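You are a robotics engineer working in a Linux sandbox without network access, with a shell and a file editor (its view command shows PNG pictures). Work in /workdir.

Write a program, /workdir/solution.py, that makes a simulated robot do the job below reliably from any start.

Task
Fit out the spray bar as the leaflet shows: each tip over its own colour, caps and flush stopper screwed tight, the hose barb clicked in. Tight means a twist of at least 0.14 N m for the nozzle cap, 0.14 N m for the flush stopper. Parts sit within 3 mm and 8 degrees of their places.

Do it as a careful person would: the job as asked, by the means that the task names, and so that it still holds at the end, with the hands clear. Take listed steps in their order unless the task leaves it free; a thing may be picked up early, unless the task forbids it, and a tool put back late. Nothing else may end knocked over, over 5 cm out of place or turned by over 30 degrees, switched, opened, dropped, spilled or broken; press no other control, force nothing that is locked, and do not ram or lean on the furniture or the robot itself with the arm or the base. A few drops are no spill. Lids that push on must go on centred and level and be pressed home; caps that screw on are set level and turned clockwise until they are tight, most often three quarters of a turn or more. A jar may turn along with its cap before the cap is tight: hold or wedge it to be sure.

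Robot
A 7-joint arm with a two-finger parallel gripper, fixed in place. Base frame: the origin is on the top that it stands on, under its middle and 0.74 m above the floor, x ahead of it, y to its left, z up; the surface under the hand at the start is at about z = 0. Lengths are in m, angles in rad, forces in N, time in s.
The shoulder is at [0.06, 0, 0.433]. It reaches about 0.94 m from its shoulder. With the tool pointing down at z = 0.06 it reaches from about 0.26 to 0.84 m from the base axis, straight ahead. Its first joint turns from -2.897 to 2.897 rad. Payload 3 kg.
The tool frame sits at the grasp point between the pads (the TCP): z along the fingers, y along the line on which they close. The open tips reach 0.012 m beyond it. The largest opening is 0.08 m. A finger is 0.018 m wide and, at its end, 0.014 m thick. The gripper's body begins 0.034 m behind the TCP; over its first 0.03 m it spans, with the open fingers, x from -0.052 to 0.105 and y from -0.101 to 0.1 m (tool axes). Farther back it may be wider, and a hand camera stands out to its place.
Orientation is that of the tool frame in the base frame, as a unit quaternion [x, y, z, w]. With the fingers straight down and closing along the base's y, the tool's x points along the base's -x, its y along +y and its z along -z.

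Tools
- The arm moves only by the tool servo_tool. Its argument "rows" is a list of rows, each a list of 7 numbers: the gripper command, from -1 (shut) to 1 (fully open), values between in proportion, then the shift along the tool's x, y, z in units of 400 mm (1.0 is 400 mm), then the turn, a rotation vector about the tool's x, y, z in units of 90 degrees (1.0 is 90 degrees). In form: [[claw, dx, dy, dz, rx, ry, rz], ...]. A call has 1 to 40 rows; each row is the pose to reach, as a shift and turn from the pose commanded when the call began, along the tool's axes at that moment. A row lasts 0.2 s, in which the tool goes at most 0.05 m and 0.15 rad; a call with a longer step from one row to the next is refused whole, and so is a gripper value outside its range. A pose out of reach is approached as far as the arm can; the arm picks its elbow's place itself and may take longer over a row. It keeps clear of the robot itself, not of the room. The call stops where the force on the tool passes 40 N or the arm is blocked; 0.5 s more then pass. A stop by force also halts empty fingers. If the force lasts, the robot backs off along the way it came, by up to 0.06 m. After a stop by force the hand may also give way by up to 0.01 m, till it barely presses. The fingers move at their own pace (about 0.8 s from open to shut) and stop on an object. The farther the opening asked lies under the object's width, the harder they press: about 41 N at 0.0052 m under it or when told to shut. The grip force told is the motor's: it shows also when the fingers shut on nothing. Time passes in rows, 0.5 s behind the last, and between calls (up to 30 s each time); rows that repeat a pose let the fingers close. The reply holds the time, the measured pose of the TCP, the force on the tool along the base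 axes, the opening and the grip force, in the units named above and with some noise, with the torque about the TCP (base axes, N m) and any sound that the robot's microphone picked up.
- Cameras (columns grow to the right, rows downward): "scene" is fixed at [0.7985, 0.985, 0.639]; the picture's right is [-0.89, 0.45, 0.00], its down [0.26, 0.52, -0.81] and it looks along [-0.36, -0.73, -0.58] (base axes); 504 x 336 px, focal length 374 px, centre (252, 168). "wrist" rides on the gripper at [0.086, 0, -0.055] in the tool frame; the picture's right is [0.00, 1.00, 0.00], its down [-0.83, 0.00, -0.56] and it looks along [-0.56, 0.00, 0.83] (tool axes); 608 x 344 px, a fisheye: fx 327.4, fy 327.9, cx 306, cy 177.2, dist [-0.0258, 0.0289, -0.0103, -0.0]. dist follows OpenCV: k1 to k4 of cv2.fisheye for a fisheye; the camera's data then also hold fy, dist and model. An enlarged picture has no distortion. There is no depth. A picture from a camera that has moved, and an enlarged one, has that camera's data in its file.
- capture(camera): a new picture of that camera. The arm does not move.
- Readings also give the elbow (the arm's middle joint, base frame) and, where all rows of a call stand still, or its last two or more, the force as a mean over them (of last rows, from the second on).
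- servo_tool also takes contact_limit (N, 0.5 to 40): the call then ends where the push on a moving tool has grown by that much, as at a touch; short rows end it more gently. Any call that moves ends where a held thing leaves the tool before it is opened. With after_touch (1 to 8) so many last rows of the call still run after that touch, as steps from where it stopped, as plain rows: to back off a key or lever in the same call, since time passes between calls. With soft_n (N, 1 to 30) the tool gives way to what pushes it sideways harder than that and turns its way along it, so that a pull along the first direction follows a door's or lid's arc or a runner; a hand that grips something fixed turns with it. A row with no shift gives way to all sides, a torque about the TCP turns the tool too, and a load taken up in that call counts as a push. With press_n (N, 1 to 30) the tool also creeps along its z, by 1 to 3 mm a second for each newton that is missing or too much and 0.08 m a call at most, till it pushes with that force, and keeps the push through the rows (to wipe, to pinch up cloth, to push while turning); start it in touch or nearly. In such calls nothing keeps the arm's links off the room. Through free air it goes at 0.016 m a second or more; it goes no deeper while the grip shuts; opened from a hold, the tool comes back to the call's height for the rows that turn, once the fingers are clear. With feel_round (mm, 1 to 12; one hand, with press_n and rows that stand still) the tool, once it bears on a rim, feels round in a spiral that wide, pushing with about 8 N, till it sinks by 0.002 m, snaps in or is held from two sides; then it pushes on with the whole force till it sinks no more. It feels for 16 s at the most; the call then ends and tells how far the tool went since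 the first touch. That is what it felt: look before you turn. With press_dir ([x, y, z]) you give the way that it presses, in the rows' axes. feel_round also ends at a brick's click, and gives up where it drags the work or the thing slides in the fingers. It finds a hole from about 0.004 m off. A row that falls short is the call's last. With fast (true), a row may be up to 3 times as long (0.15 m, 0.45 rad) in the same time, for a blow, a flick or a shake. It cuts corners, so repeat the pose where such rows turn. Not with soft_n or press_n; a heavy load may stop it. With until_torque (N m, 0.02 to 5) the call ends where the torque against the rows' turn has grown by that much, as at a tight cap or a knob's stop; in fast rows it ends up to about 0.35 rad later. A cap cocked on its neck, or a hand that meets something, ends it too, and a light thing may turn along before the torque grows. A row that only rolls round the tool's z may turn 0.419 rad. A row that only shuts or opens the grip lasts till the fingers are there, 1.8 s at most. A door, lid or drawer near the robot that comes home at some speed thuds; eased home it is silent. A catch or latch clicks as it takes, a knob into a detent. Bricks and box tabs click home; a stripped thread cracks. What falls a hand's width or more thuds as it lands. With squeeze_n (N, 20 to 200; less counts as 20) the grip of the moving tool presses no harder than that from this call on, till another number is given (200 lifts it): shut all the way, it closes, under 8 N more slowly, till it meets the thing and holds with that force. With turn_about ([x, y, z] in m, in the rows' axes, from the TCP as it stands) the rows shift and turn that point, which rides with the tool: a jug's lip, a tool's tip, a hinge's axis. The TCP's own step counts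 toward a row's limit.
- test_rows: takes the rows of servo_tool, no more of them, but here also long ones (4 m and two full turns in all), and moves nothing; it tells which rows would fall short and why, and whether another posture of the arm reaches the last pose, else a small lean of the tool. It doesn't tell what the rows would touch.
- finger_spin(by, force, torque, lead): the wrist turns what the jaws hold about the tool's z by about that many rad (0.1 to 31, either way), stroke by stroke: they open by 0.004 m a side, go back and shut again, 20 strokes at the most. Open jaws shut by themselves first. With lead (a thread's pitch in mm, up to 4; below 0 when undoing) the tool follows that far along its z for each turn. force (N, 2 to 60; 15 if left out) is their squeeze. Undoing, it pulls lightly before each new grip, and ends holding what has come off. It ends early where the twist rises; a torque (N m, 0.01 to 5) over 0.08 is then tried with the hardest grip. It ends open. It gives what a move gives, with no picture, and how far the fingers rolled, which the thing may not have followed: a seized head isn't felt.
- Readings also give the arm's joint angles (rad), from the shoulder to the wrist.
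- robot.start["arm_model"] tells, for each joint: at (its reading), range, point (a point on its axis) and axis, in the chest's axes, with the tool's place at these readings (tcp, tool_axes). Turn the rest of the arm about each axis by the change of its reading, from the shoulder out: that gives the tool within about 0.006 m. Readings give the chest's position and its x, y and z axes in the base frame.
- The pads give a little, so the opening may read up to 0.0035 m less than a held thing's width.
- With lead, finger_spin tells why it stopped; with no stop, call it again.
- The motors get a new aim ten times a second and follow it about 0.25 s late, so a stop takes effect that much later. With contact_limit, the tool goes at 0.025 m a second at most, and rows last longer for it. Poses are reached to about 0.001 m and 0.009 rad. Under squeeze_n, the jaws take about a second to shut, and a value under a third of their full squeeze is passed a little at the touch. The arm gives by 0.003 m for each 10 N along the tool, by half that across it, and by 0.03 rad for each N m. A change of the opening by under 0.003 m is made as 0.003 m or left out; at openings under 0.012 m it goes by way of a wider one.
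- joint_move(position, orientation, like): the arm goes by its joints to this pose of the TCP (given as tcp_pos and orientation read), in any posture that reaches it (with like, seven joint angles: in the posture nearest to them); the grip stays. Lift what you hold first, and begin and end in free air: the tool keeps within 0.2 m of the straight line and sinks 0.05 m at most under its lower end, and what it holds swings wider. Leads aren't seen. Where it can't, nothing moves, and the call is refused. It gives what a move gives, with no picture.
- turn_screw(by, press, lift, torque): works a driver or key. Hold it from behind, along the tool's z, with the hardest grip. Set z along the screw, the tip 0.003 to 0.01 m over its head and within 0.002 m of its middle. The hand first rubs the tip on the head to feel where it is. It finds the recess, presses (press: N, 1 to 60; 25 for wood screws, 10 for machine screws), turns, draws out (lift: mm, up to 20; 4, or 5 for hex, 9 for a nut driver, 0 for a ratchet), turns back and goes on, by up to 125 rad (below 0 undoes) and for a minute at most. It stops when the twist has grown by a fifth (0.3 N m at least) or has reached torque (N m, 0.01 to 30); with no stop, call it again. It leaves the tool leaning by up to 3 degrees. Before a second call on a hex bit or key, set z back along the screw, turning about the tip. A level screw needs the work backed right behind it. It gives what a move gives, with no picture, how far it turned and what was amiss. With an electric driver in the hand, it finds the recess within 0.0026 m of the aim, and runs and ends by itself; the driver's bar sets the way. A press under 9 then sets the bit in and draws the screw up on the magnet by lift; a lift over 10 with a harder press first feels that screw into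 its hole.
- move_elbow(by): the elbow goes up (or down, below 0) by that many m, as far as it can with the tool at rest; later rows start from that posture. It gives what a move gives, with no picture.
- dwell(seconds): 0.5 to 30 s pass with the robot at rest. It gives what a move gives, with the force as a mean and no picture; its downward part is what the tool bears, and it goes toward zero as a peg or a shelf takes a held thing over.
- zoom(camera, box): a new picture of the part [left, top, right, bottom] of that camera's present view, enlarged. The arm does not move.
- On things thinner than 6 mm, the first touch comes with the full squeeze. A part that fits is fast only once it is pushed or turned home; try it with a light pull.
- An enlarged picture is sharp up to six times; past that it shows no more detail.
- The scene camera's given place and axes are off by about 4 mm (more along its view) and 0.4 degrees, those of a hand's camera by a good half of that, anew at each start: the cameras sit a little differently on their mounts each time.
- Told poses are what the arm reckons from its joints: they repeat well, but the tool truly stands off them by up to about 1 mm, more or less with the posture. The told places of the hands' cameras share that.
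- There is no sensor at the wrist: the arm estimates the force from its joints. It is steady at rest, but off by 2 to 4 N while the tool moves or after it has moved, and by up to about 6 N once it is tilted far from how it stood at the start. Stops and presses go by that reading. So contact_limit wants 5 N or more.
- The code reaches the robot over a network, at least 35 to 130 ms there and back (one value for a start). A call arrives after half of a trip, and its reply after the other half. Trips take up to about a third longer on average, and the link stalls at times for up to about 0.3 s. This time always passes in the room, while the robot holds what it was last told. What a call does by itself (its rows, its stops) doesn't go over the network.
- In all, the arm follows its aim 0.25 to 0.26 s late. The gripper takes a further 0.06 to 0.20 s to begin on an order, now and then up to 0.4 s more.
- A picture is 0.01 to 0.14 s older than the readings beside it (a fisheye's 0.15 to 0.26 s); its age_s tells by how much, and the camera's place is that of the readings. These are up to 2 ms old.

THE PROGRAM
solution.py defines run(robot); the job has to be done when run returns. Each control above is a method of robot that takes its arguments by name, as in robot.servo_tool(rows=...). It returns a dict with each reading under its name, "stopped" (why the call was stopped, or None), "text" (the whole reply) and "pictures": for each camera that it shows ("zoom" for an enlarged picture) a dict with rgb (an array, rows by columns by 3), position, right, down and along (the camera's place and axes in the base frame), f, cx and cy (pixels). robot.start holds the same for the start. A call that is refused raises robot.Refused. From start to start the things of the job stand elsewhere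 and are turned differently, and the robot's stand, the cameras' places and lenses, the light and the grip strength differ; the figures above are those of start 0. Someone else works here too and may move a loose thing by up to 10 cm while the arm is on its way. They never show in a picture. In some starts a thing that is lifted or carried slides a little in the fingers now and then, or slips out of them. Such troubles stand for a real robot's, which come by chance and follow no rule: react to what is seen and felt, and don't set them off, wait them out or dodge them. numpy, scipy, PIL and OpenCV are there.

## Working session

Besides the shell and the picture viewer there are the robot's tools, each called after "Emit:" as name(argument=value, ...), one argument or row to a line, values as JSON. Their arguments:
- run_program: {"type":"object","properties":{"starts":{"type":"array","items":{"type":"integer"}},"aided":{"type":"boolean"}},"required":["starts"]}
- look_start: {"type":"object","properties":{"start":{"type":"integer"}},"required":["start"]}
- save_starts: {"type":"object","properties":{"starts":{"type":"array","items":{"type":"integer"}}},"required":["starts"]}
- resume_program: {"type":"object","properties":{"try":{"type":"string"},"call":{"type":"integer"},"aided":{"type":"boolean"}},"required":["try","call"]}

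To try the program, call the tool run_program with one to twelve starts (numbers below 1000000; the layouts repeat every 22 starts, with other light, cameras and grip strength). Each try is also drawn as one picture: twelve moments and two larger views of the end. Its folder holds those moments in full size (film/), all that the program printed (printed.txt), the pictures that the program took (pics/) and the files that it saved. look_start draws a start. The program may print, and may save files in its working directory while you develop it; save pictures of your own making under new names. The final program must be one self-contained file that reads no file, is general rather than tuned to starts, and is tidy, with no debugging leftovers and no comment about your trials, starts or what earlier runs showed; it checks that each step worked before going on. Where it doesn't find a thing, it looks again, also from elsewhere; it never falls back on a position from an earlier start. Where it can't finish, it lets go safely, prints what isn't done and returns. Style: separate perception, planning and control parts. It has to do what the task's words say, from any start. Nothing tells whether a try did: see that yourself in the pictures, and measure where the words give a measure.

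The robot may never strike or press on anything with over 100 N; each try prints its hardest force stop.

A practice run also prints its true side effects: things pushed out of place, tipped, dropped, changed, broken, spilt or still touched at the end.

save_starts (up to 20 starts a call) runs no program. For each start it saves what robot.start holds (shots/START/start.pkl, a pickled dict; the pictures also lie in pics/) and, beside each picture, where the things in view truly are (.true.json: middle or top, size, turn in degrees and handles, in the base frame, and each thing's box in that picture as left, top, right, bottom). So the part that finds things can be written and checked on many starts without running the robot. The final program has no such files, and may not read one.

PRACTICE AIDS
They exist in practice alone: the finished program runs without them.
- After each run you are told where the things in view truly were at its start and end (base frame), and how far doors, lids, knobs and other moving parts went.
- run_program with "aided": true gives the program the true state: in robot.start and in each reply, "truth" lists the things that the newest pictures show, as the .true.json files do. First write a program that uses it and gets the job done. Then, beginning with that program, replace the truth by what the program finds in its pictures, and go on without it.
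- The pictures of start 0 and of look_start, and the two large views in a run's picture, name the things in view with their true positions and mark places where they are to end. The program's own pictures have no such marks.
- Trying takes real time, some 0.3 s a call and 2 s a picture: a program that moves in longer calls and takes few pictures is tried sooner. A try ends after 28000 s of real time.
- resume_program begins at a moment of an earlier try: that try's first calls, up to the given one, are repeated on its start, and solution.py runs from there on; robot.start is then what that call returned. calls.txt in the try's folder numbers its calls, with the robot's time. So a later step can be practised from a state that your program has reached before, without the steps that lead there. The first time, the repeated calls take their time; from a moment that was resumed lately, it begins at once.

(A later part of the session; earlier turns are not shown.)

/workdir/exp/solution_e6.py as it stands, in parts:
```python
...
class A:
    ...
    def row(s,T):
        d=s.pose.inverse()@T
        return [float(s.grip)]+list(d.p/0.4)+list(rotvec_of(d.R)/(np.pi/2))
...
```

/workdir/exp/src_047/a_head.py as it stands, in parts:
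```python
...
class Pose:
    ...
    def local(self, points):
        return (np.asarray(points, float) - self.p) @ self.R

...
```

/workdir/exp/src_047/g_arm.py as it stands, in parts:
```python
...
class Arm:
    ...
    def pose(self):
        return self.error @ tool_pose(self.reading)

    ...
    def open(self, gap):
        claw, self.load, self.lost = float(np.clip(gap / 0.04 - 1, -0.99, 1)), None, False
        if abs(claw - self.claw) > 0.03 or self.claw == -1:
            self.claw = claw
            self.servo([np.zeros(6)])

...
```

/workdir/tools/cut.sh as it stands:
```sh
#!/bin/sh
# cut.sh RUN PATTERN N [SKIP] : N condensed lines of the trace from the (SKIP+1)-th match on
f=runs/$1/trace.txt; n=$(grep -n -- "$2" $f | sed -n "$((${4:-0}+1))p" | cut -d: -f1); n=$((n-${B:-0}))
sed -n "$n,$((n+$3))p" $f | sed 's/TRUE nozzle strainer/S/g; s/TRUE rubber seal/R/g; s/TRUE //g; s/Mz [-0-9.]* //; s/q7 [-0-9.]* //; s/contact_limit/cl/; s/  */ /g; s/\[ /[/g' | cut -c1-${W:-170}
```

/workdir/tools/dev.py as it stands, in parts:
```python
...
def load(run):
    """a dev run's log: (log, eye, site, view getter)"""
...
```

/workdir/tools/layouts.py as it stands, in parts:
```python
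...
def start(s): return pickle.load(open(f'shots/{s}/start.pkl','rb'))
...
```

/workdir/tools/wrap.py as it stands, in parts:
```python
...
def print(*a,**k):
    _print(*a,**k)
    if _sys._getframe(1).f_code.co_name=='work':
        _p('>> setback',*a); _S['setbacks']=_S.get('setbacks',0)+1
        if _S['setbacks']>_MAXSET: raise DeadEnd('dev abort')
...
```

```bash
cd /workdir && f=runs/049_start242/trace.txt; a=$(grep -n ">> DROP route seal" $f | cut -d: -f1); b=$(grep -n ">> DROP lift yellow" $f | cut -d: -f1); sed -n "$a,${b}p" $f | grep -E "^>> |examine|seal_state|in hand|limit at|left the tool" | sed 's/  */ /g; s/\[ /[/g' | cut -c1-170 | head -90; grep -n "limit at" $f | cut -c1-140
```

```text
>> DROP route seal [478. 317. 133.] bar frame [62. 1. 133.]
>> setback seal, middle nozzle: DROP
>> scan [0.4783 0.3173 0.1333]
>> do strainer middle nozzle
>> check_seat <strainer [434.7 272. 70.3] fl53.8 tilt0 yaw31 m0.97>
>> do strainer third nozzle
>> check_seat <strainer [498.4 335.7 70.3] fl53.8 tilt0 yaw58 m0.96>
>> do seal first nozzle
>> check_seal <seal [371.1 208.3 80.2] fl78.8 tilt0 yaw75 m1.00> first nozzle
 seal_state <view 117> first nozzle -> flat bare 0.44 flat 0.66 cocked 0.61
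 seal_state <view 118> first nozzle -> flat bare 0.45 flat 0.68 cocked 0.60
>> do seal middle nozzle
 examine <seal [510.5 284.4 4.9] fl3.5 tilt0 yaw-1 m0.92> -> <seal [510.5 283.6 1.2] fl-0.2 tilt0 yaw1 m0.97> (17.5s)
>> pick <seal [510.5 283.6 1.2] fl-0.2 tilt0 yaw1 m0.97> chain
 in hand <seal [511.8 282.5 63.8] fl59.4 tilt22 yaw-6 m0.80> moved [-0.1 -0.4 -2.6] [-21.9 1.7 -0.2] (0.0s)
>> put [434.7 272. 78.8] middle nozzle
 in hand <seal [434.9 272.1 130.3] fl128.8 tilt0 yaw-0 m0.78> moved [-0. -0. 0.1] [-0.4 -0. 0.1] (0.0s)
>> check_seal <seal [434.7 272. 80.2] fl78.8 tilt0 yaw0 m1.00> middle nozzle
 seal_state <view 124> middle nozzle -> askew bare 0.53 flat 0.40 cocked 0.73
 seal_state <view 125> middle nozzle -> askew bare 0.67 flat 0.23 cocked 0.78
>> pat_down <seal [434.7 272. 80.2] fl78.8 tilt0 yaw0 m1.00>
 seal_state <view 126> middle nozzle -> flat bare 0.44 flat 0.68 cocked 0.56
 seal_state <view 127> middle nozzle -> flat bare 0.45 flat 0.65 cocked 0.61
>> do seal third nozzle
 examine <seal [623.4 484.5 9. ] fl7.5 tilt0 yaw2 m0.76> -> <seal [623.5 485.5 6.2] fl4.8 tilt0 yaw-1 m0.90> (17.0s)
>> pick <seal [623.5 485.5 6.2] fl4.8 tilt0 yaw-1 m0.90> chain
 #455 servo 6 t853 [623.1 487. 22.8] F [2.6, 3.2, -2.0] Mz 0.07 gap 14.6 q7 -0.384 ['stopped in row 3: the force on the tool passed its limit at 40 N (the readings are fr
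 #456 servo 5 t854 [622.4 487.1 24.3] F [0.1, 0.0, -0.9] Mz 0.02 gap 14.6 q7 -0.384 ['stopped in row 2: the force on the tool passed its limit at 40 N (the readings are f
 in hand <seal [621.9 485.9 7.1] fl5.4 tilt2 yaw-1 m0.66> moved [-0. -0.3 5.9] [1.9 0.5 -0. ] (0.6s)
>> put [498.4 335.7 78.8] third nozzle
 in hand <seal [497.3 335.7 125.4] fl123.9 tilt0 yaw45 m0.66> moved [0. 0. 0.] [0. -0. 0.] (0.5s)
>> setback seal, third nozzle: it slipped out of the fingers
>> scan [0.4973 0.3365 0.1422]
>> do seal first nozzle
>> check_seal <seal [371.1 208.3 80.2] fl78.8 tilt0 yaw75 m1.00> first nozzle
 seal_state <view 135> first nozzle -> flat bare 0.44 flat 0.66 cocked 0.61
 seal_state <view 136> first nozzle -> flat bare 0.44 flat 0.67 cocked 0.59
>> do seal middle nozzle
>> check_seal <seal [434.7 272. 80.2] fl78.8 tilt0 yaw0 m1.00> middle nozzle
 seal_state <view 138> middle nozzle -> flat bare 0.45 flat 0.66 cocked 0.61
 seal_state <view 139> middle nozzle -> flat bare 0.43 flat 0.70 cocked 0.55
>> do seal third nozzle
>> check_seal <seal [498.4 335.7 80.2] fl78.8 tilt0 yaw0 m1.00> third nozzle
 seal_state <view 141> third nozzle -> missing bare 0.94 
 seal_state <view 142> third nozzle -> missing bare 0.94 
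>> scan [0.4984 0.3357 0.0802]
>> setback seal, third nozzle: it doesn't sit right
>> do strainer third nozzle
>> check_seat <strainer [498.4 335.7 70.3] fl53.8 tilt0 yaw55 m0.99>
>> do seal first nozzle
>> check_seal <seal [371.1 208.3 80.2] fl78.8 tilt0 yaw75 m1.00> first nozzle
 seal_state <view 148> first nozzle -> flat bare 0.44 flat 0.67 cocked 0.61
 seal_state <view 149> first nozzle -> flat bare 0.44 flat 0.67 cocked 0.61
>> do seal middle nozzle
>> check_seal <seal [434.7 272. 80.2] fl78.8 tilt0 yaw0 m1.00> middle nozzle
 seal_state <view 151> middle nozzle -> flat bare 0.43 flat 0.69 cocked 0.55
 seal_state <view 152> middle nozzle -> flat bare 0.45 flat 0.66 cocked 0.61
>> do seal third nozzle
 examine <seal [498.4 335.7 80.2] fl78.8 tilt0 yaw0 m1.00> -> None (5.9s)
>> scan [0.4984 0.3357 0.0802]
 examine <seal [621.5 484.3 9.9] fl8.4 tilt0 yaw1 m0.78> -> <seal [622.4 486.6 6.2] fl4.8 tilt0 yaw-0 m0.89> (16.7s)
>> pick <seal [622.4 486.6 6.2] fl4.8 tilt0 yaw-0 m0.89> chain
 #520 servo 6 t966 [622.5 487.5 24.9] F [0.4, -0.2, -1.9] Mz 0.1 gap 15.2 q7 -0.377 ['stopped in row 3: the force on the tool passed its limit at 40 N (the readings are f
 in hand <seal [621.1 485.8 65.4] fl63.9 tilt0 yaw-0 m1.00> moved [0. 0. 0.] [-0. 0. -0.] (0.4s)
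>> setback seal, third nozzle: it slipped out of the fingers
>> scan [0.6213 0.4861 0.0765]
>> do strainer third nozzle
>> check_seat <strainer [498.4 335.7 70.3] fl53.8 tilt0 yaw57 m0.96>
>> do seal first nozzle
>> check_seal <seal [371.1 208.3 80.2] fl78.8 tilt0 yaw75 m1.00> first nozzle
 seal_state <view 163> first nozzle -> flat bare 0.44 flat 0.68 cocked 0.60
 seal_state <view 164> first nozzle -> flat bare 0.44 flat 0.67 cocked 0.61
>> do seal middle nozzle
>> check_seal <seal [434.7 272. 80.2] fl78.8 tilt0 yaw0 m1.00> middle nozzle
 seal_state <view 166> middle nozzle -> flat bare 0.43 flat 0.69 cocked 0.55
 seal_state <view 167> middle nozzle -> flat bare 0.45 flat 0.66 cocked 0.60
>> do seal third nozzle
 examine <seal [622.3 487.2 9.7] fl8.3 tilt0 yaw-1 m0.91> -> <seal [622.1 486. 6.2] fl4.8 tilt0 yaw2 m0.75> (13.6s)
>> pick <seal [622.1 486. 6.2] fl4.8 tilt0 yaw2 m0.75> chain
 #559 servo 6 t1030 [622.4 486.9 20.6] F [0.0, 0.9, -0.2] Mz -0.02 gap 15.4 q7 -0.377 ['stopped in row 2: the force on the tool passed its limit at 40 N (the readings are
 #560 servo 5 t1032 [621.5 486.8 23.8] F [1.8, 1.3, -0.6] Mz -0.07 gap 15.2 q7 -0.375 ['stopped in row 2: the force on the tool passed its limit at 40 N (the readings are
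 in hand <seal [621.2 486.2 6.8] fl4.9 tilt3 yaw2 m0.65> moved [-0. -0.1 5.4] [3.2 -0.3 -0.1] (0.5s)
>> put [498.4 335.7 78.8] third nozzle
 in hand <seal [498.3 335.8 125.6] fl124.2 tilt0 yaw60 m0.65> moved [0. 0. 0.] [-0. 0. 0.] (0.5s)
>> setback seal, third nozzle: it slipped out of the fingers
>> scan [0.4989 0.3367 0.1422]
>> do seal first nozzle
>> check_seal <seal [371.1 208.3 80.2] fl78.8 tilt0 yaw75 m1.00> first nozzle
 seal_state <view 175> first nozzle -> flat bare 0.44 flat 0.67 cocked 0.61
 seal_state <view 176> first nozzle -> flat bare 0.44 flat 0.67 cocked 0.59
718:     #339 servo 6  t660 [623.  484.9  23.9] F [2.3, 1.3, 0.3] Mz -0.03 gap 14.9 q7 -0.223  ['stopped in row 3: the force on the tool pas
967:     #455 servo 6  t853 [623.1 487.   22.8] F [2.6, 3.2, -2.0] Mz 0.07 gap 14.6 q7 -0.384  ['stopped in row 3: the force on the tool pas
968:     #456 servo 5  t854 [622.4 487.1  24.3] F [0.1, 0.0, -0.9] Mz 0.02 gap 14.6 q7 -0.384  ['stopped in row 2: the force on the tool pas
1127:     #520 servo 6  t966 [622.5 487.5  24.9] F [0.4, -0.2, -1.9] Mz 0.1 gap 15.2 q7 -0.377  ['stopped in row 3: the force on the tool pa
1216:     #559 servo 6  t1030 [622.4 486.9  20.6] F [0.0, 0.9, -0.2] Mz -0.02 gap 15.4 q7 -0.377  ['stopped in row 2: the force on the tool 
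1217:     #560 servo 5  t1032 [621.5 486.8  23.8] F [1.8, 1.3, -0.6] Mz -0.07 gap 15.2 q7 -0.375  ['stopped in row 2: the force on the tool 
1392:     #634 servo 6  t1161 [621.5 488.7  20.7] F [1.7, 1.7, -0.9] Mz 0.06 gap 14.5 q7 -0.527  ['stopped in row 2: the force on the tool p
1393:     #635 servo 5  t1162 [619.9 489.3  26.6] F [-1.2, 0.0, -1.4] Mz 0.02 gap 14.6 q7 -0.525  ['stopped in row 2: the force on the tool 
1569:     #708 servo 1  t1283 [622.8 489.6  17.5] F [1.1, 0.3, 0.0] Mz 0.12 gap 26.6 q7 -0.606  ['stopped in row 1: the force on the tool pa
```

```bash
cd /workdir && export PYTHONPATH=$PYTHONPATH:. && W=200 B=12 tools/cut.sh 049_start242 "#455 servo" 18; cat tools/show.py | head -20
```

```text
 take_in <view 129> -> None (0.3s)
 examine <seal [623.4 484.5 9. ] fl7.5 tilt0 yaw2 m0.76> -> <seal [623.5 485.5 6.2] fl4.8 tilt0 yaw-1 m0.90> (17.0s)
>> pick <seal [623.5 485.5 6.2] fl4.8 tilt0 yaw-1 m0.90> chain
 #449 servo 4 t844 [623.8 485.2 78.4] F [-1.1, -0.2, -1.1] gap 27.8 (1.8s)
 steer dq [-0.09 -0.09 0.11 0.23 -0.01 -0.27 0.31] qoff 0.13 
 go chain -> <way [623.5 485.5 17.7] c4.4 pitch-0 yaw60 n2 gap29> (2.1s)
 #451 view 130 R [0.624, 0.485, 0.007] tilt0 yaw-153.0 z[0.005, 0.008]
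 fit [<view 130>] <seal [623.5 485.3 6.2] fl4.7 tilt0 yaw-1 m0.97> moved [0. -0.2 -0. ]
 #452 servo 21 {'cl': 7} t850 [623.9 485.6 17.7] F [-2.0, -1.4, 3.2] gap 27.7 (3.0s)
 feel_along [[623.5 485.3 77.7] [623.5 485.3 15.2]] -> 0.0000 (3.0s)
 #453 servo 1 t851 [623.6 486.8 17.5] F [-0.5, 1.9, 3.8] gap 15.4 (1.5s)
 #454 servo 2 t852 [623.6 486.8 17.5] F [-0.7, 2.1, 3.7] gap 15.4 (2.3s)
 #455 servo 6 t853 [623.1 487. 22.8] F [2.6, 3.2, -2.0] gap 14.6 ['stopped in row 3: the force on the tool passed its limit at 40 N (the readings are from after the stop); the c'] (1.6s)
 #456 servo 5 t854 [622.4 487.1 24.3] F [0.1, 0.0, -0.9] gap 14.6 ['stopped in row 2: the force on the tool passed its limit at 40 N (the readings are from after the stop); the c'] (0.8s)
 #457 view 131 R [0.623, 0.486, 0.007] tilt0 yaw-145.0 z[0.005, 0.008]
 in hand <seal [621.9 485.9 7.1] fl5.4 tilt2 yaw-1 m0.66> moved [-0. -0.3 5.9] [1.9 0.5 -0. ] (0.6s)
>> put [498.4 335.7 78.8] third nozzle
 #458 servo 2 t856 [621.5 486.9 64.2] F [0.4, -0.2, -0.3] gap 14.6 (1.4s)
 steer dq [0. -0.11 -0. 0.09 -0. 0.02 -0. ] qoff 0.01 
"""show.py RUN x,y,z|c half cols n n n : crops of logged views (c = picture's middle, f = full picture)"""
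exec(open('tools/dev.py').read())
ims=[]
for spec in ' '.join(sys.argv[2:]).split('/'):
    run,at,half,*ns=spec.split(); G,eye,site,V=load(run); size=1520//int(sys.argv[1])
    for n in map(int,ns):
        v=V(n)
        if at=='f': im=cv2.resize(np.clip(bgr(v)*1.3,0,255).astype(np.uint8),(size,size),interpolation=cv2.INTER_AREA); import copy; w=copy.copy(v); z=size/v.frame[0]; w.f=v.f*z; w.centre=v.centre*z; w.frame=np.array([size,size])
        else: im,w=zoomed(v,v.loads[-1].middle if at=='h' else np.array(at.split(','),float)*MM,float(half)*MM,size)
        if at=='h': draw_thing(im,w,v.loads[0],(0,0,255)); draw_thing(im,w,v.loads[1])
        ims.append(label(im,'%s %d'%(run[-3:],n)))
sheet(ims,int(sys.argv[1]))
```

```bash
cd /workdir && export PYTHONPATH=$PYTHONPATH:. && python3 tools/show.py 5 049_start242 622,486,8 30 128 129 130 131 132
```

```text
(no output)
```

View /tmp/m.png

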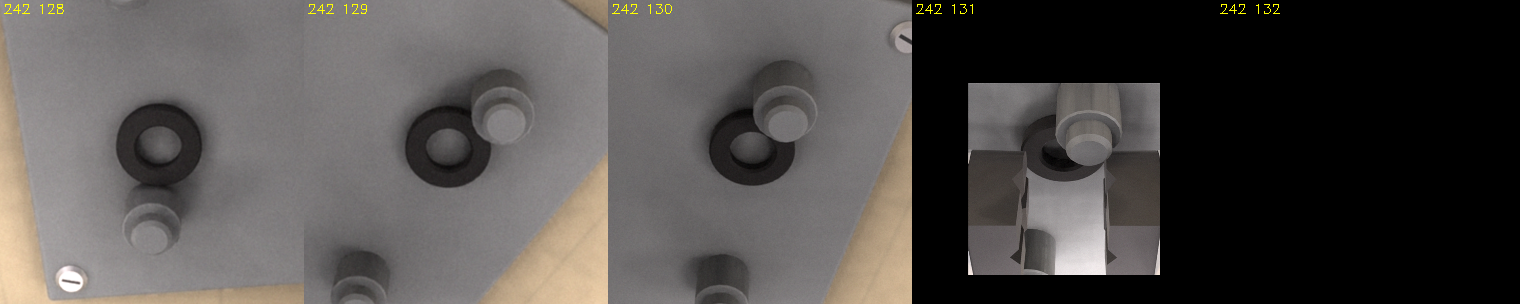

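```bash
cd /workdir && cat > tools/epi.sh <<'EOF'
#!/bin/sh
# epi.sh RUN FROM-PATTERN SKIP [N] : the main events from that line on, till the next DROP
f=runs/$1/trace.txt; a=$(grep -n -- "$2" $f | sed -n "$(($3+1))p" | cut -d: -f1)
tail -n +$a $f | awk 'NR>1 && /^>> DROP/{exit} {print}' | grep -E "^>> |examine|seal_state|in hand|limit at|left the tool|way .* n[34] " | grep -vE "^>> (do|check_seat|check_seal|scan|put)|-> flat" | sed 's/  */ /g; s/\[ /[/g; s/ *\]/]/g; s/examine <[^>]*> ->/ex/; s/ ([0-9.]*s)//; s/ chain//; s/stopped in row.*limit at/LIMIT/; s/(the readings.*//' | cut -c1-150 | head -${4:-60}
EOF
chmod +x tools/epi.sh; tools/epi.sh 049_start243 ">> DROP route seal" 0; echo; tools/epi.sh 049_start245 ">> DROP lift seal" 1 12
```

```text
>> DROP route seal [474. 167. 138.] bar frame [2. -2. 138.]
>> setback seal, middle nozzle: DROP
 seal_state <view 88> middle nozzle -> missing bare 0.93 
 seal_state <view 89> middle nozzle -> missing bare 0.91 
>> setback seal, middle nozzle: it doesn't sit right
 ex None
 ex <seal [647.8 371.2 16.5] fl15.0 tilt0 yaw0 m0.96>
>> pick <seal [647.8 371.2 16.5] fl15.0 tilt0 yaw0 m0.96>
 in hand <seal [646.9 371.5 77.5] fl75.5 tilt4 yaw0 m1.00> moved [-0. -0. -0.8] [-3.5 0.3 -0.2]
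 in hand <seal [470.7 166.2 129.5] fl127.9 tilt1 yaw-15 m1.00> moved [-0. 0.1 0.] [-0.7 0.1 -0.1]
 ex None
 ex <seal [758.9 143.8 8.3] fl-0.2 tilt90 yaw75 m0.80>
>> shove <seal [758.9 143.8 8.3] fl-0.2 tilt90 yaw75 m0.80>
 go generator -> <way [781.1 162.8 29.3] c2.0 pitch-0 yaw-60 n4 gap34>
>> drag <way [781.1 162.8 29.3] c2.0 pitch-0 yaw-60 n4 gap34>
 ex <seal [761.3 150.8 1.3] fl-0.2 tilt0 yaw1 m0.79>
>> pick <seal [761.3 150.8 1.3] fl-0.2 tilt0 yaw1 m0.79>
 go -> <way [759.2 148.3 14.3] c7.5 pitch-12 yaw50 n3 gap29>
 in hand <seal [764.6 155.9 95.9] fl94.4 tilt0 yaw1 m1.00> moved [0. 0. 0.] [-0. -0. -0.]
>> setback seal, third nozzle: it slipped out of the fingers
 ex <seal [766.3 148.8 1.3] fl-0.2 tilt0 yaw-5 m0.97>
>> pick <seal [766.3 148.8 1.3] fl-0.2 tilt0 yaw-5 m0.97>
 in hand <seal [766.7 148.3 58.5] fl57.0 tilt0 yaw-5 m1.00> moved [0. 0. 0.] [-0. -0. 0.]
>> setback seal, third nozzle: it slipped out of the fingers
 ex <seal [772.4 135.8 1.3] fl-0.2 tilt0 yaw1 m0.96>
>> shove <seal [772.4 135.8 1.3] fl-0.2 tilt0 yaw1 m0.96>
 go generator -> <way [767.3 159.6 16.5] c3.2 pitch30 yaw-75 n4 gap0>
>> push <way [767.3 159.6 16.5] c3.2 pitch30 yaw-75 n4 gap0>
 ex <seal [757.2 138.8 1.3] fl-0.2 tilt0 yaw0 m0.97>
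>> shove <seal [757.2 138.8 1.3] fl-0.2 tilt0 yaw0 m0.97>
 go generator -> <way [753.8 167.9 16.2] c3.3 pitch-49 yaw105 n4 gap0>
>> push <way [753.8 167.9 16.2] c3.3 pitch-49 yaw105 n4 gap0>
 ex <seal [757.5 142.1 1.3] fl-0.2 tilt0 yaw-6 m0.98>
>> shove <seal [757.5 142.1 1.3] fl-0.2 tilt0 yaw-6 m0.98>
 go generator -> <way [725.2 166. 13.5] c3.3 pitch-0 yaw-105 n4 gap78>
>> push <way [725.2 166. 13.5] c3.3 pitch-0 yaw-105 n4 gap78>
 ex <seal [768.1 135. 1.3] fl-0.2 tilt0 yaw-0 m0.80>
>> shove <seal [768.1 135. 1.3] fl-0.2 tilt0 yaw-0 m0.80>
 go generator -> <way [714.5 168.3 16.4] c3.3 pitch-30 yaw75 n4 gap78>
>> push <way [714.5 168.3 16.4] c3.3 pitch-30 yaw75 n4 gap78>
>> setback seal, third nozzle: it can't be taken so that it fits
 ex <seal [745.6 154.2 1.3] fl-0.2 tilt0 yaw0 m0.98>
>> pick <seal [745.6 154.2 1.3] fl-0.2 tilt0 yaw0 m0.98>
 in hand <seal [745.5 155.3 61.5] fl59.9 tilt1 yaw1 m0.75> moved [-0. -0.2 -0.7] [0.7 0.3 0.2]

>> DROP lift seal [753. 478. 89.] bar frame [370. 20. 89.]
>> setback seal, third nozzle: DROP
 ex <seal [761.5 458.3 6.6] fl5.1 tilt0 yaw-2 m0.97>
>> shove <seal [761.5 458.3 6.6] fl5.1 tilt0 yaw-2 m0.97>
>> setback seal, third nozzle: no free way leads there
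 ex <seal [761.1 458.5 6.6] fl5.1 tilt0 yaw2 m0.97>
>> shove <seal [761.1 458.5 6.6] fl5.1 tilt0 yaw2 m0.97>
>> setback seal, third nozzle: no free way leads there
 ex <seal [761.1 458.4 6.6] fl5.1 tilt0 yaw2 m0.97>
>> shove <seal [761.1 458.4 6.6] fl5.1 tilt0 yaw2 m0.97>
>> setback seal, third nozzle: no free way leads there
 ex <seal [761.5 458.5 6.6] fl5.1 tilt0 yaw3 m0.97>
```

```bash
cd /workdir && tools/epi.sh 049_start247 ">> DROP hover seal" 0 70; echo; tools/epi.sh 049_start246 ">> DROP route seal" 0 40
```

```text
>> DROP hover seal [493. 337. 140.] bar frame [87. 6. 140.]
>> setback seal, third nozzle: DROP
 seal_state <view 100> third nozzle -> missing bare 0.94 
 seal_state <view 101> third nozzle -> missing bare 0.94 
>> setback seal, third nozzle: it doesn't sit right
 ex None
 ex None
 ex None
 ex None
 ex None
 ex None
 ex None
 ex <seal [338.9 -256.9 6.1] fl3.5 tilt8 yaw1 m0.73>
>> pick <seal [338.9 -256.9 6.1] fl3.5 tilt8 yaw1 m0.73>
 go -> <way [338.3 -255.1 19.2] c15.7 pitch-46 yaw110 n3 gap29>
>> setback seal, third nozzle: it isn't where it was
 #528 joint 0 t1050 [542.7 -322.9 465.2] F [-4.9, 5.3, 2.9] Mz -0.29 gap 28.0 q7 -3.06 qerr0.37 ['stopped: the force on the tool passed its limit at 4
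 ! go Setback stopped on the way: the force on the tool passed its limit at 46 N 
 ! examine Setback stopped on the way: the force on the tool passed its limit at 46 N 
 ! do Setback stopped on the way: the force on the tool passed its limit at 46 N 
>> setback seal, third nozzle: stopped on the way: the force on the tool passed its limit at 46 N 
 #529 servo 25 t1051 [546.4 -319.1 463.4] F [-1.0, 1.5, 3.6] Mz -0.34 gap 28.6 q7 -3.089 ['LIMIT 40 N 
 steer dq [0.79 0.58 0.58 -0.4 0.68 0.98 0.78] qoff 0.97 LIMIT 40 N 
 ! go Setback stopped on the way: LIMIT 40 N 
 ! do Setback stopped on the way: LIMIT 40 N 
>> setback strainer, third nozzle: stopped on the way: LIMIT 40 N 
 ex None
 ex None
 ex <seal [655. 433.2 6.4] fl4.9 tilt0 yaw2 m0.61>
>> pick <seal [655. 433.2 6.4] fl4.9 tilt0 yaw2 m0.61>
 #601 servo 1 t1225 [653.8 433.3 16.9] F [-1.5, -0.4, 1.3] Mz -0.2 gap 23.4 q7 -1.923 ['LIMIT 40 N 
 #603 servo 1 t1227 [654.6 433.9 16.7] F [-0.5, 1.4, 1.0] Mz -0.17 gap 22.8 q7 -1.925 ['LIMIT 40 N 
>> setback seal, third nozzle: the fingers missed it
 ex None
 ex <seal [338.5 -256.3 8.4] fl-0.1 tilt90 yaw-13 m0.78>
>> shove <seal [338.5 -256.3 8.4] fl-0.1 tilt90 yaw-13 m0.78>
 go generator -> <way [334.2 -240.4 16.5] c3.3 pitch30 yaw-30 n4 gap0>
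>> push <way [334.2 -240.4 16.5] c3.3 pitch30 yaw-30 n4 gap0>
 ex <seal [317.2 -252.5 1.4] fl-0.1 tilt0 yaw-2 m0.95>
>> pick <seal [317.2 -252.5 1.4] fl-0.1 tilt0 yaw-2 m0.95>
 go -> <way [317.2 -252.5 12.9] c4.9 pitch-0 yaw-40 n4 gap29>
 in hand <seal [290.3 -229.6 63.5] fl60.1 tilt14 yaw-2 m1.00> moved [-0.1 -0. -1.6] [-13.1 2. -0.3]
 in hand <seal [499.9 335.2 130.] fl128.6 tilt0 yaw-0 m1.00> moved [0. 0. 0.] [0. 0. 0.]
>> setback seal, third nozzle: it slipped out of the fingers
 seal_state <view 223> third nozzle -> missing bare 0.94 
 seal_state <view 224> third nozzle -> missing bare 0.92 
>> setback seal, third nozzle: it doesn't sit right
 ex None
 ex <seal [568.6 129.4 1.4] fl-0.1 tilt0 yaw5 m0.97>
>> pick <seal [568.6 129.4 1.4] fl-0.1 tilt0 yaw5 m0.97>
 in hand <seal [568.8 129.5 65.1] fl60.2 tilt25 yaw2 m0.90> moved [-0.1 0.2 -3.9] [-24.4 2.3 -0.1]
>> setback seal, third nozzle: no free way leads there
>> lay_down [499.3 334.9 78.9]
 ex <seal [194.9 372. 1.4] fl-0.1 tilt0 yaw2 m0.98>
>> pick <seal [194.9 372. 1.4] fl-0.1 tilt0 yaw2 m0.98>
 in hand <seal [194.7 370.5 62.1] fl60.5 tilt1 yaw2 m0.74> moved [-0. 0. -0.4] [-0.1 0.5 -0.]
 in hand <seal [502.8 338.2 122.3] fl120.6 tilt1 yaw-45 m0.86> moved [-4. 0.1 3.2] [-0.2 -1.4 0.]
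 seal_state <view 255> third nozzle -> askew bare 0.68 flat 0.28 cocked 0.54
>> pat_down <seal [499.3 334.9 80.4] fl78.9 tilt0 yaw-45 m1.00>
 seal_state <view 256> third nozzle -> missing bare 0.91 
 seal_state <view 257> third nozzle -> askew bare 0.72 flat 0.29 cocked 0.57
>> pat_down <seal [499.3 334.9 80.4] fl78.9 tilt0 yaw-45 m1.00>
 seal_state <view 258> third nozzle -> missing bare 0.93 
 seal_state <view 259> third nozzle -> missing bare 0.95 
>> setback seal, third nozzle: it doesn't sit right
>> FAIL seal third nozzle too many tries
>> clear_bar 
 ex <yellow tip [351. 310. 7.4] fl-0.1 tilt0 yaw0 m0.94>
>> pick <yellow tip [351. 310. 7.4] fl-0.1 tilt0 yaw0 m0.94>
 in hand <yellow tip [351.1 309.6 66.8] fl59.2 tilt0 yaw-0 m0.85> moved [-0.1 -0. 0.2] [-0.1 0. 0.1]

>> DROP route seal [610. 291. 103.] bar frame [187. -10. 103.]
>> setback seal, middle nozzle: DROP
 ex <seal [555.1 198.3 8.3] fl-0.2 tilt90 yaw-58 m0.87>
>> shove <seal [555.1 198.3 8.3] fl-0.2 tilt90 yaw-58 m0.87>
 go generator -> <way [557. 192.2 29.2] c2.3 pitch-0 yaw-45 n4 gap0>
>> drag <way [557. 192.2 29.2] c2.3 pitch-0 yaw-45 n4 gap0>
 ex <seal [559.2 190. 1.2] fl-0.2 tilt0 yaw-1 m0.97>
>> pick <seal [559.2 190. 1.2] fl-0.2 tilt0 yaw-1 m0.97>
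 in hand <seal [561.9 188.7 58.2] fl55.0 tilt12 yaw2 m0.83> moved [-4. -0.2 2.3] [12.1 -2.1 -0.5]
 in hand <seal [470.8 166.3 125.4] fl123.9 tilt0 yaw15 m0.85> moved [-0. -0. 0.] [0.2 -0. 0.1]
 seal_state <view 90> middle nozzle -> askew bare 0.63 flat 0.26 cocked 0.53
 seal_state <view 91> middle nozzle -> missing bare 0.90 
>> pat_down <seal [470.3 166.1 80.2] fl78.8 tilt0 yaw15 m1.00>
 seal_state <view 92> middle nozzle -> missing bare 0.90 
 seal_state <view 93> middle nozzle -> askew bare 0.78 flat 0.39 cocked 0.56
>> pat_down <seal [470.3 166.1 80.2] fl78.8 tilt0 yaw15 m1.00>
 seal_state <view 94> middle nozzle -> missing bare 0.88 
 seal_state <view 95> middle nozzle -> askew bare 0.54 flat 0.55 cocked 0.73
>> pat_down <seal [470.3 166.1 80.2] fl78.8 tilt0 yaw15 m1.00>
 seal_state <view 96> middle nozzle -> askew bare 0.72 flat 0.49 cocked 0.61
 seal_state <view 97> middle nozzle -> missing bare 0.97 
>> setback seal, middle nozzle: it doesn't sit right
 ex None
 ex <seal [431.8 264.2 1.2] fl-0.2 tilt0 yaw4 m0.98>
>> pick <seal [431.8 264.2 1.2] fl-0.2 tilt0 yaw4 m0.98>
 in hand <seal [431.6 263.6 61.9] fl60.2 tilt2 yaw4 m0.95> moved [-0. -0. -0.7] [-1.3 0.3 -0.2]
 in hand <seal [470. 165.8 126.3] fl124.7 tilt1 yaw-15 m0.98> moved [-0. 0. 0.] [-0.9 0.3 -0.]
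 ex <seal [693.6 412.3 13.3] fl4.8 tilt90 yaw20 m0.86>
>> shove <seal [693.6 412.3 13.3] fl4.8 tilt90 yaw20 m0.86>
>> setback seal, third nozzle: no free way leads there
 ex <seal [693.1 411.7 13.3] fl4.8 tilt90 yaw20 m0.80>
>> shove <seal [693.1 411.7 13.3] fl4.8 tilt90 yaw20 m0.80>
>> setback seal, third nozzle: no free way leads there
 ex <seal [693.7 412.3 13.2] fl4.7 tilt90 yaw20 m0.84>
>> shove <seal [693.7 412.3 13.2] fl4.7 tilt90 yaw20 m0.84>
>> setback seal, third nozzle: no free way leads there
 ex <seal [693.7 412.4 13.2] fl4.7 tilt90 yaw21 m0.84>
>> shove <seal [693.7 412.4 13.2] fl4.7 tilt90 yaw21 m0.84>
 go generator -> <way [670.6 406.8 34.2] c5.8 pitch-0 yaw105 n4 gap34>
>> drag <way [670.6 406.8 34.2] c5.8 pitch-0 yaw105 n4 gap34>
```

```bash
cd /workdir && export PYTHONPATH=$PYTHONPATH:. && W=160 tools/cut.sh 049_start246 ">> shove <seal \[693.6" 22; echo; W=160 tools/cut.sh 049_start245 ">> shove <seal \[761.5 458.3" 6; echo;  W=200 B=8 tools/cut.sh 049_start247 "#528 joint" 9; grep -n "view 8[6-9]\|view 9[0-7]" runs/049_start246/trace.txt | grep "#" | cut -c1-220
```

```text
>> shove <seal [693.6 412.3 13.3] fl4.8 tilt90 yaw20 m0.86>
 #451 servo 1 t840 [695.3 412.5 97.3] F [-0.5, 0.7, 0.8] gap 0.0 (15.1s)
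 #452 servo 3 t842 [731.7 410.6 84.3] F [-0.5, 0.4, 2.2] gap 0.0 (1.0s)
 steer dq [-0.01 0.08 0.01 -0.09 -0.11 -0.13 -0.22] qoff 0.03 
 #453 would fall short: row 1 (row 1: the arm is stretched; short by 0.015 m and 0.0 rad; another posture of the arm reaches the last pose)
 #454 servo 3 t843 [721.7 433.5 84.4] F [2.9, -0.5, 0.8] gap 0.0 (1.3s)
 steer dq [0.02 0.05 0.02 -0.1 -0.03 0.04 -0.22] qoff 0.02 
 #455 would fall short: row 1 (row 1: the arm is stretched; short by 0.033 m and 0.0 rad; another posture of the arm reaches the last pose)
 #456 servo 3 t844 [729.3 419.3 84.3] F [-0.6, 0.9, 0.6] gap 0.0 (1.0s)
 steer dq [-0.02 -0.04 -0.01 0.07 0.01 -0.04 0.24] qoff 0.02 
 #457 would fall short: row 1 (row 1: the arm is stretched; short by 0.024 m and 0.0 rad; another posture of the arm reaches the last pose)
 #458 servo 3 t845 [733.7 413.4 83.9] F [1.3, 1.3, 1.1] gap 0.0 (1.0s)
 steer dq [-0.02 0. 0.02 0. -0.02 -0. -0.26] qoff 0.02 
 #459 would fall short: row 1 (row 1: the arm is stretched; short by 0.024 m and 0.0 rad; another posture of the arm reaches the last pose)
 #460 servo 1 t846 [726.6 425.2 83.7] F [2.1, 0.7, 0.7] gap 0.0 (0.6s)
 steer dq [0.02 -0. -0.01 0.01 0.01 -0.01 0.02] qoff 0.02 
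 #461 would fall short: row 1 (row 1: the arm is stretched; short by 0.031 m and 0.0 rad; another posture of the arm reaches the last pose)
 #462 servo 3 t847 [728. 424. 84.2] F [1.2, 1.9, 1.9] gap 0.0 (1.0s)
 steer dq [0. -0.01 -0.01 0.01 0.01 -0.01 0.26] qoff 0.02 
 #463 would fall short: row 1 (row 1: the arm is stretched; short by 0.033 m and 0.0 rad; another posture of the arm reaches the last pose)
 ! go Setback no free way leads there
 ! shove Setback no free way leads there
 ! do Setback no free way leads there

>> shove <seal [761.5 458.3 6.6] fl5.1 tilt0 yaw-2 m0.97>
 #338 servo 1 t630 [754.7 426.7 86.8] F [-1.0, -2.1, -0.1] gap 33.9 (29.7s)
 #339 servo 4 t631 [740.8 479.2 104. ] F [0.6, -1.1, -0.1] gap 33.9 (3.1s)
 steer dq [0.05 0.02 0.06 -0.08 -0.2 -0.03 0.53] qoff 0.20 
 #340 would fall short: row 1, 2 (row 1: the arm is stretched; short by 0.024 m and 0.0 rad; another posture of the arm reaches the last pose)
 #341 servo 1 t632 [744.7 476.9 105.1] F [0.0, -2.8, -0.3] gap 33.9 (0.6s)
 steer dq [-0.07 0.02 0.16 -0.04 -0.2 0.01 0.05] qoff 0.20 

 #521 joint 0 t1038 [569.4 36.7 217. ] F [-1.3, 0.1, 2.2] gap 28.6 qerr0.02 (2.2s)
 #522 joint 0 t1040 [323. -229. 200.1] F [-0.6, -0.4, 1.3] gap 28.6 qerr0.01 (1.9s)
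 #523 joint 0 t1042 [325. -230.7 134. ] F [-1.6, 1.4, 1.1] gap 28.6 qerr0.07 (1.0s)
 #524 joint 0 t1043 [323.6 -228.9 86.5] F [0.0, -0.2, -0.2] gap 28.6 qerr0.05 (0.9s)
 go [19] -> <way [323.2 -228.6 86.2] c1.4 pitch16 yaw-60 n1 gap29> (9.1s)
 #525 view 157
 #526 joint 0 t1045 [326. -231.6 135.9] F [-0.4, -1.3, 1.9] gap 28.6 qerr0.05 (1.6s)
 #527 joint 0 t1046 [323.3 -229.7 199.6] F [-1.8, -0.2, 0.8] gap 28.6 qerr0.02 (0.9s)
 #528 joint 0 t1050 [542.7 -322.9 465.2] F [-4.9, 5.3, 2.9] gap 28.0 qerr0.37 ['stopped: the force on the tool passed its limit at 46 N (the readings are from after the stop); the commanded '] (3.7s)
 ! go Setback stopped on the way: the force on the tool passed its limit at 46 N (the readings are from after the stop); the commanded pose is now the measured one
647:     #311 view 86
659:     #317 view 87 TRUE rubber seal [0.559, 0.191, 0.002] tilt180 yaw-85.0 z[0.0, 0.003]
666:     #322 view 88 TRUE rubber seal [0.559, 0.191, 0.063] tilt173 yaw-84.0 z[0.06, 0.065] TRUE flush stopper [0.614, 0.153, 0.008] tilt114 yaw-70.0 z[-0.006, 0.023]
674:     #326 view 89 TRUE rubber seal [0.467, 0.167, 0.13] tilt174 yaw-72.0 z[0.127, 0.132]
684:     #331 view 90 TRUE nozzle strainer [0.47, 0.166, 0.071] tilt0 yaw-15.0 z[0.054, 0.087] TRUE rubber seal [0.467, 0.167, 0.085] tilt136 yaw-89.0 z[0.076, 0.095]
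691:     #335 view 91 TRUE nozzle strainer [0.47, 0.166, 0.071] tilt0 yaw-15.0 z[0.054, 0.087] TRUE rubber seal [0.467, 0.167, 0.085] tilt136 yaw-89.0 z[0.076, 0.095]
708:     #344 view 92 TRUE nozzle strainer [0.471, 0.167, 0.071] tilt0 yaw-15.0 z[0.054, 0.087] TRUE rubber seal [0.466, 0.163, 0.087] tilt90 yaw-45.0 z[0.076, 0.098]
715:     #348 view 93 TRUE nozzle strainer [0.471, 0.167, 0.071] tilt0 yaw-15.0 z[0.054, 0.087] TRUE rubber seal [0.466, 0.163, 0.087] tilt90 yaw-45.0 z[0.076, 0.098]
736:     #360 view 94 TRUE nozzle strainer [0.47, 0.167, 0.071] tilt0 yaw-17.0 z[0.054, 0.087] TRUE rubber seal [0.465, 0.163, 0.087] tilt90 yaw-47.0 z[0.076, 0.098]
743:     #364 view 95 TRUE nozzle strainer [0.47, 0.167, 0.071] tilt0 yaw-17.0 z[0.054, 0.087] TRUE rubber seal [0.465, 0.163, 0.087] tilt90 yaw-47.0 z[0.076, 0.098]
762:     #374 view 96 TRUE nozzle strainer [0.47, 0.166, 0.07] tilt0 yaw-1.0 z[0.054, 0.087]
769:     #378 view 97 TRUE nozzle strainer [0.47, 0.166, 0.07] tilt0 yaw-1.0 z[0.054, 0.087]
```

```bash
cd /workdir && export PYTHONPATH=$PYTHONPATH:. && cat src/e_kin.py | sed -n 1,106p; python3 -c "
import pickle;s=pickle.load(open('shots/0/start.pkl','rb'));m=s['arm_model'];print([j['range'] for j in m['joints']] if isinstance(m,dict) and 'joints' in m else m)"; sed -n '526,531p' runs/049_start247/calls.txt | cut -c1-420;  W=200 B=0 tools/cut.sh 049_start247 "#528 joint" 16 | grep -v "^ !"
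```

```text
# ---------------------------------------------------------------------------- planning

def stacked(poses):
    return np.array([pose.p for pose in poses]), np.array([pose.R for pose in poses])


class Kinematics:
    """Forward and inverse kinematics, for many postures at once."""

    def __init__(self, start):
        model = start["arm_model"]
        chest = Pose(np.array(start["chest position"]), np.array(start["chest axes"]).T)
        self.at = np.array(model["at"])
        self.low, self.high = np.array(model["range"]).T
        self.points = chest.apply(model["point"])
        self.axes = unit(np.array(model["axis"]) @ chest.R.T)
        self.tool = chest @ Pose(np.array(model["tcp"]),
                                 Rotation.from_matrix(np.transpose(model["tool_axes"])).as_matrix())
        self.skew = np.array([np.cross(np.eye(3), a) for a in self.axes])

    def forward(self, q):
        """Tool places, tool axes, and a point on and the way of each joint's axis."""
        q = np.atleast_2d(q) - self.at
        n = len(q)
        R, t = np.tile(np.eye(3), (n, 1, 1)), np.zeros((n, 3))
        points, axes = np.empty((n, 7, 3)), np.empty((n, 7, 3))
        for j, K in enumerate(self.skew):
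            points[:, j], axes[:, j] = R @ self.points[j] + t, R @ self.axes[j]
            a = q[:, j, None, None]
            R = R @ (np.eye(3) + np.sin(a) * K + (1 - np.cos(a)) * (K @ K))
            t = points[:, j] - R @ self.points[j]
        return R @ self.tool.p + t, R @ self.tool.R, points, axes

    def inverse(self, poses, seed=None, free=lambda q: True):
        """Postures for the poses, near the seed or with the elbow as high as is free, and which of them hold."""
        p, R = stacked(poses)
        if seed is not None:
            return self._solve(p, R, np.broadcast_to(seed, (len(p), 7)))
        q, strain = np.zeros((len(p), 7)), np.full(len(p), np.inf)
        for swivel, flip in ((0, 0), (0, 2.4), (0, -2.4), (0.8, 0), (-0.8, 0)):
            left = np.flatnonzero(strain > 0.4)
            if len(left):
                found, ok = self._solve(p[left], R[left], self._guess(p[left], R[left], swivel, flip))
                better = ok & free(found) & (self.strain(found) < strain[left])
                q[left[better]], strain[left[better]] = found[better], self.strain(found[better])
        return q, strain < np.inf

    def errors(self, postures, offsets):
        """For each posture, the motion from the told pose of the tool to its true one, given the joints' errors."""
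        told, true = (map(Pose, *self.forward(np.add(postures, extra))[:2]) for extra in (0, offsets))
        return [b @ a.inverse() for a, b in zip(told, true)]

    def spare_reach(self, p, R):
        """How much further the arm could stretch towards each pose."""
        shoulder, elbow, wrist = self.points[1::2]
        (x, y, z), away = self.tool.local(wrist), np.einsum("nij,ni->nj", R, shoulder - p)
        length = np.linalg.norm(elbow - shoulder) + np.linalg.norm(wrist - elbow)
        return length - np.hypot(np.hypot(away[:, 0], away[:, 1]) - np.hypot(x, y), away[:, 2] - z)

    def idle_motion(self, q):
        """For each posture, the way in which the joints can move while the tool stays still."""
        tool, _, points, axes = self.forward(q)
        return np.linalg.svd(np.concatenate([np.cross(axes, tool[:, None] - points), axes], 2))[0][:, :, -1]

    def strain(self, q):
        """How near the postures come to the joints' stops, or to a sideways elbow."""
        slack = np.minimum(q - self.low, self.high - q)
        return np.sum(np.maximum(0, 1 - slack / 0.3) ** 2, axis=-1) + 0.3 * q[..., 2] ** 2

    def _solve(self, p, R, q):
        low, high = self.low + 0.06, self.high - 0.06
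        q = np.clip(q, low, high)
        rest = q.copy()
        for step in range(60):
            tp, tR, points, axes = self.forward(q)
            error = np.hstack([p - tp, 0.3 * rotvec_of(R @ tR.transpose(0, 2, 1))])
            size = np.linalg.norm(error, axis=1)
            if step == 59 or (step > 8 and size.max() < 1e-4):
                break
            J = np.concatenate([np.cross(axes, tp[:, None] - points), 0.3 * axes], 2).transpose(0, 2, 1)
            error *= np.minimum(1, 0.1 / np.maximum(size, 1e-9))[:, None]
            pull = np.zeros_like(q)
            if step < 40:
                pull[:, 2] = 0.3 * (rest[:, 2] - q[:, 2])
                pull += 0.5 * (np.clip(q, low + 0.15, high - 0.15) - q)
            free = np.ones_like(q)
            for _ in range(2):
                Jf = J * free[:, None]
                gain = Jf.transpose(0, 2, 1) @ np.linalg.inv(Jf @ Jf.transpose(0, 2, 1) + 1e-4 * np.eye(6))
                move = pull * free + (gain @ (error[..., None] - Jf @ pull[..., None]))[..., 0]
                free = free * ~(((q <= low) & (move < 0)) | ((q >= high) & (move > 0)))
            q = np.clip(q + np.clip(move, -0.4, 0.4), low, high)
        return q, size < 5e-4

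    def _guess(self, p, R, swivel, flip):
        """Rough postures for the poses, with the elbow swung aside by swivel and the wrist turned over by flip."""
        wrist = p - 0.207 * R[:, :, 2] - self.points[0]
        swing = np.arctan2(wrist[:, 1], wrist[:, 0])
        out = np.clip((np.hypot(wrist[:, 0], wrist[:, 1]) - 0.25) / 0.5, 0, 1)
        yaw = np.arctan2(-R[:, 1, 0], -R[:, 0, 0])
        middle = (self.low[6] + self.high[6]) / 2
        lean, bend = (0.4, 0.1) if flip else (1.3 * out - 0.2, 0.4 + 0.6 * out)
        return np.stack(np.broadcast_arrays(swing - 0.7 * swivel, lean, swivel, 2.85 - 1.9 * out,
                                            flip - 0.5 * swivel, bend, middle + wrap(swing - yaw - flip - middle)), 1)
{'at': [0.59114, -0.49567, 0.05184, 2.7365, 0.03159, 0.90111, 0.6175], 'range': [[-2.86234, 2.86234], [-1.72788, 1.72788], [-2.86234, 2.86234], [0.10472, 3.03687], [-2.86234, 2.86234], [-0.57596, 3.12414], [-3.64774, 2.07694]], 'point': [[0.06, 0.0, 0.0], [0.06, 0.0, 0.0], [-0.0648, -0.0838, 0.278], [-0.007, -0.0398, 0.3172], [0.2787, 0.1661, 0.1432], [0.2787, 0.1661, 0.1432], [0.3504, 0.217, 0.0362]], 'axis': [[0.0, 0.0, 1.0], [-0.5573, 0.8303, 0.0], [-0.395, -0.2651, 0.8796], [-0.5944, 0.8038, -0.0246], [0.6391, 0.4535, -0.6212], [-0.5786, 0.8156, 0.0002], [-0.0006, -0.0002, -1.0]], 'slides': [False, False, False, False, False, False, False], 'tcp': [0.3503, 0.2169, -0.0638], 'tool_axes': [[-1.0, 0.0005, 0.0006], [0.0005, 1.0, -0.0002], [-0.0006, -0.0002, -1.0]]}
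526 1045.2 s joint_move
527 1046.4 s joint_move
528 1050.0 s joint_move
529 1051.2 s servo_tool
530 1057.0 s servo_tool
531 1059.8 s servo_tool
 #528 joint 0 t1050 [542.7 -322.9 465.2] F [-4.9, 5.3, 2.9] gap 28.0 qerr0.37 ['stopped: the force on the tool passed its limit at 46 N (the readings are from after the stop); the commanded '] (3.7s)
>> setback seal, third nozzle: stopped on the way: the force on the tool passed its limit at 46 N (the readings are from after the stop); the commanded pose is now the measured one
>> do strainer third nozzle
 #529 servo 25 t1051 [546.4 -319.1 463.4] F [-1.0, 1.5, 3.6] gap 28.6 ['stopped in row 2: the force on the tool passed its limit at 40 N (the readings are from after the stop); the c'] (1.9s)
 steer dq [0.79 0.58 0.58 -0.4 0.68 0.98 0.78] qoff 0.97 stopped in row 2: the force on the tool passed its limit at 40 N (the readings are from after the stop); the commanded pose is now the measured
>> setback strainer, third nozzle: stopped on the way: stopped in row 2: the force on the tool passed its limit at 40 N (the readings are from after the stop); the commanded pose is now the measured o
>> do strainer third nozzle
 #530 servo 25 t1057 [645. 126.3 240.4] F [-0.5, 2.4, 1.3] gap 28.6 (6.6s)
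 #531 servo 11 t1060 [509.7 332. 148. ] F [-0.8, -0.3, 1.5] gap 28.6 (3.4s)
 steer dq [0.78 0.58 0.56 -0.4 0.63 0.97 0.81] qoff 0.10 
 go [30] -> <way [510. 330.5 147.2] c0.1 pitch6 yaw160 n1 gap29> (10.1s)
 #532 view 158 S [0.499, 0.336, 0.071] tilt0 yaw-66.0 z[0.054, 0.087]
```

```bash
cd /workdir && export PYTHONPATH=$PYTHONPATH:. && cat > /tmp/t.py <<'EOF'
exec(open('tools/dev.py').read())
import json
G,eye,site,V=load('049_start247')
im=cv2.imread('runs/049_start247/pics/000_scene.png'); c=json.load(open('runs/049_start247/pics/000_scene.json'))
im=cv2.resize(im,None,fx=1.5,fy=1.5,interpolation=cv2.INTER_CUBIC)
for P in([0.543,-0.323,0.465],[0.543,-0.323,0]):
    d=np.array(P)-c['position']; z=d@c['along']; u,v=1.5*(c['cx']+c['f']*(d@c['right'])/z),1.5*(c['cy']+c['f']*(d@c['down'])/z); cv2.circle(im,(int(u),int(v)),5,(0,0,255),2); print(u,v)
w=cv2.resize(cv2.imread('runs/049_start247/pics/000_wrist.png'),(756,428))
cv2.imwrite('/tmp/m.png',np.hstack([im,np.vstack([w,np.zeros((im.shape[0]-428,756,3),np.uint8)])]))
print(site.bar.pose.local([0.543,-0.323,0.465]),site.bar.pose.local(site.leaflet.p))
EOF
python3 /tmp/t.py; grep -n "#528" runs/049_start247/trace.txt | cut -c1-100
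```

```text
1076.5137447087 90.94543859644385
809.1239446410475 245.20297741541503
[-0.3438 -0.4966  0.4651] [-0.0033 -0.236   0.0001]
1121:     #528 joint 0  t1050 [ 542.7 -322.9  465.2] F [-4.9, 5.3, 2.9] Mz -0.29 gap 28.0 q7 -3.06 q
```

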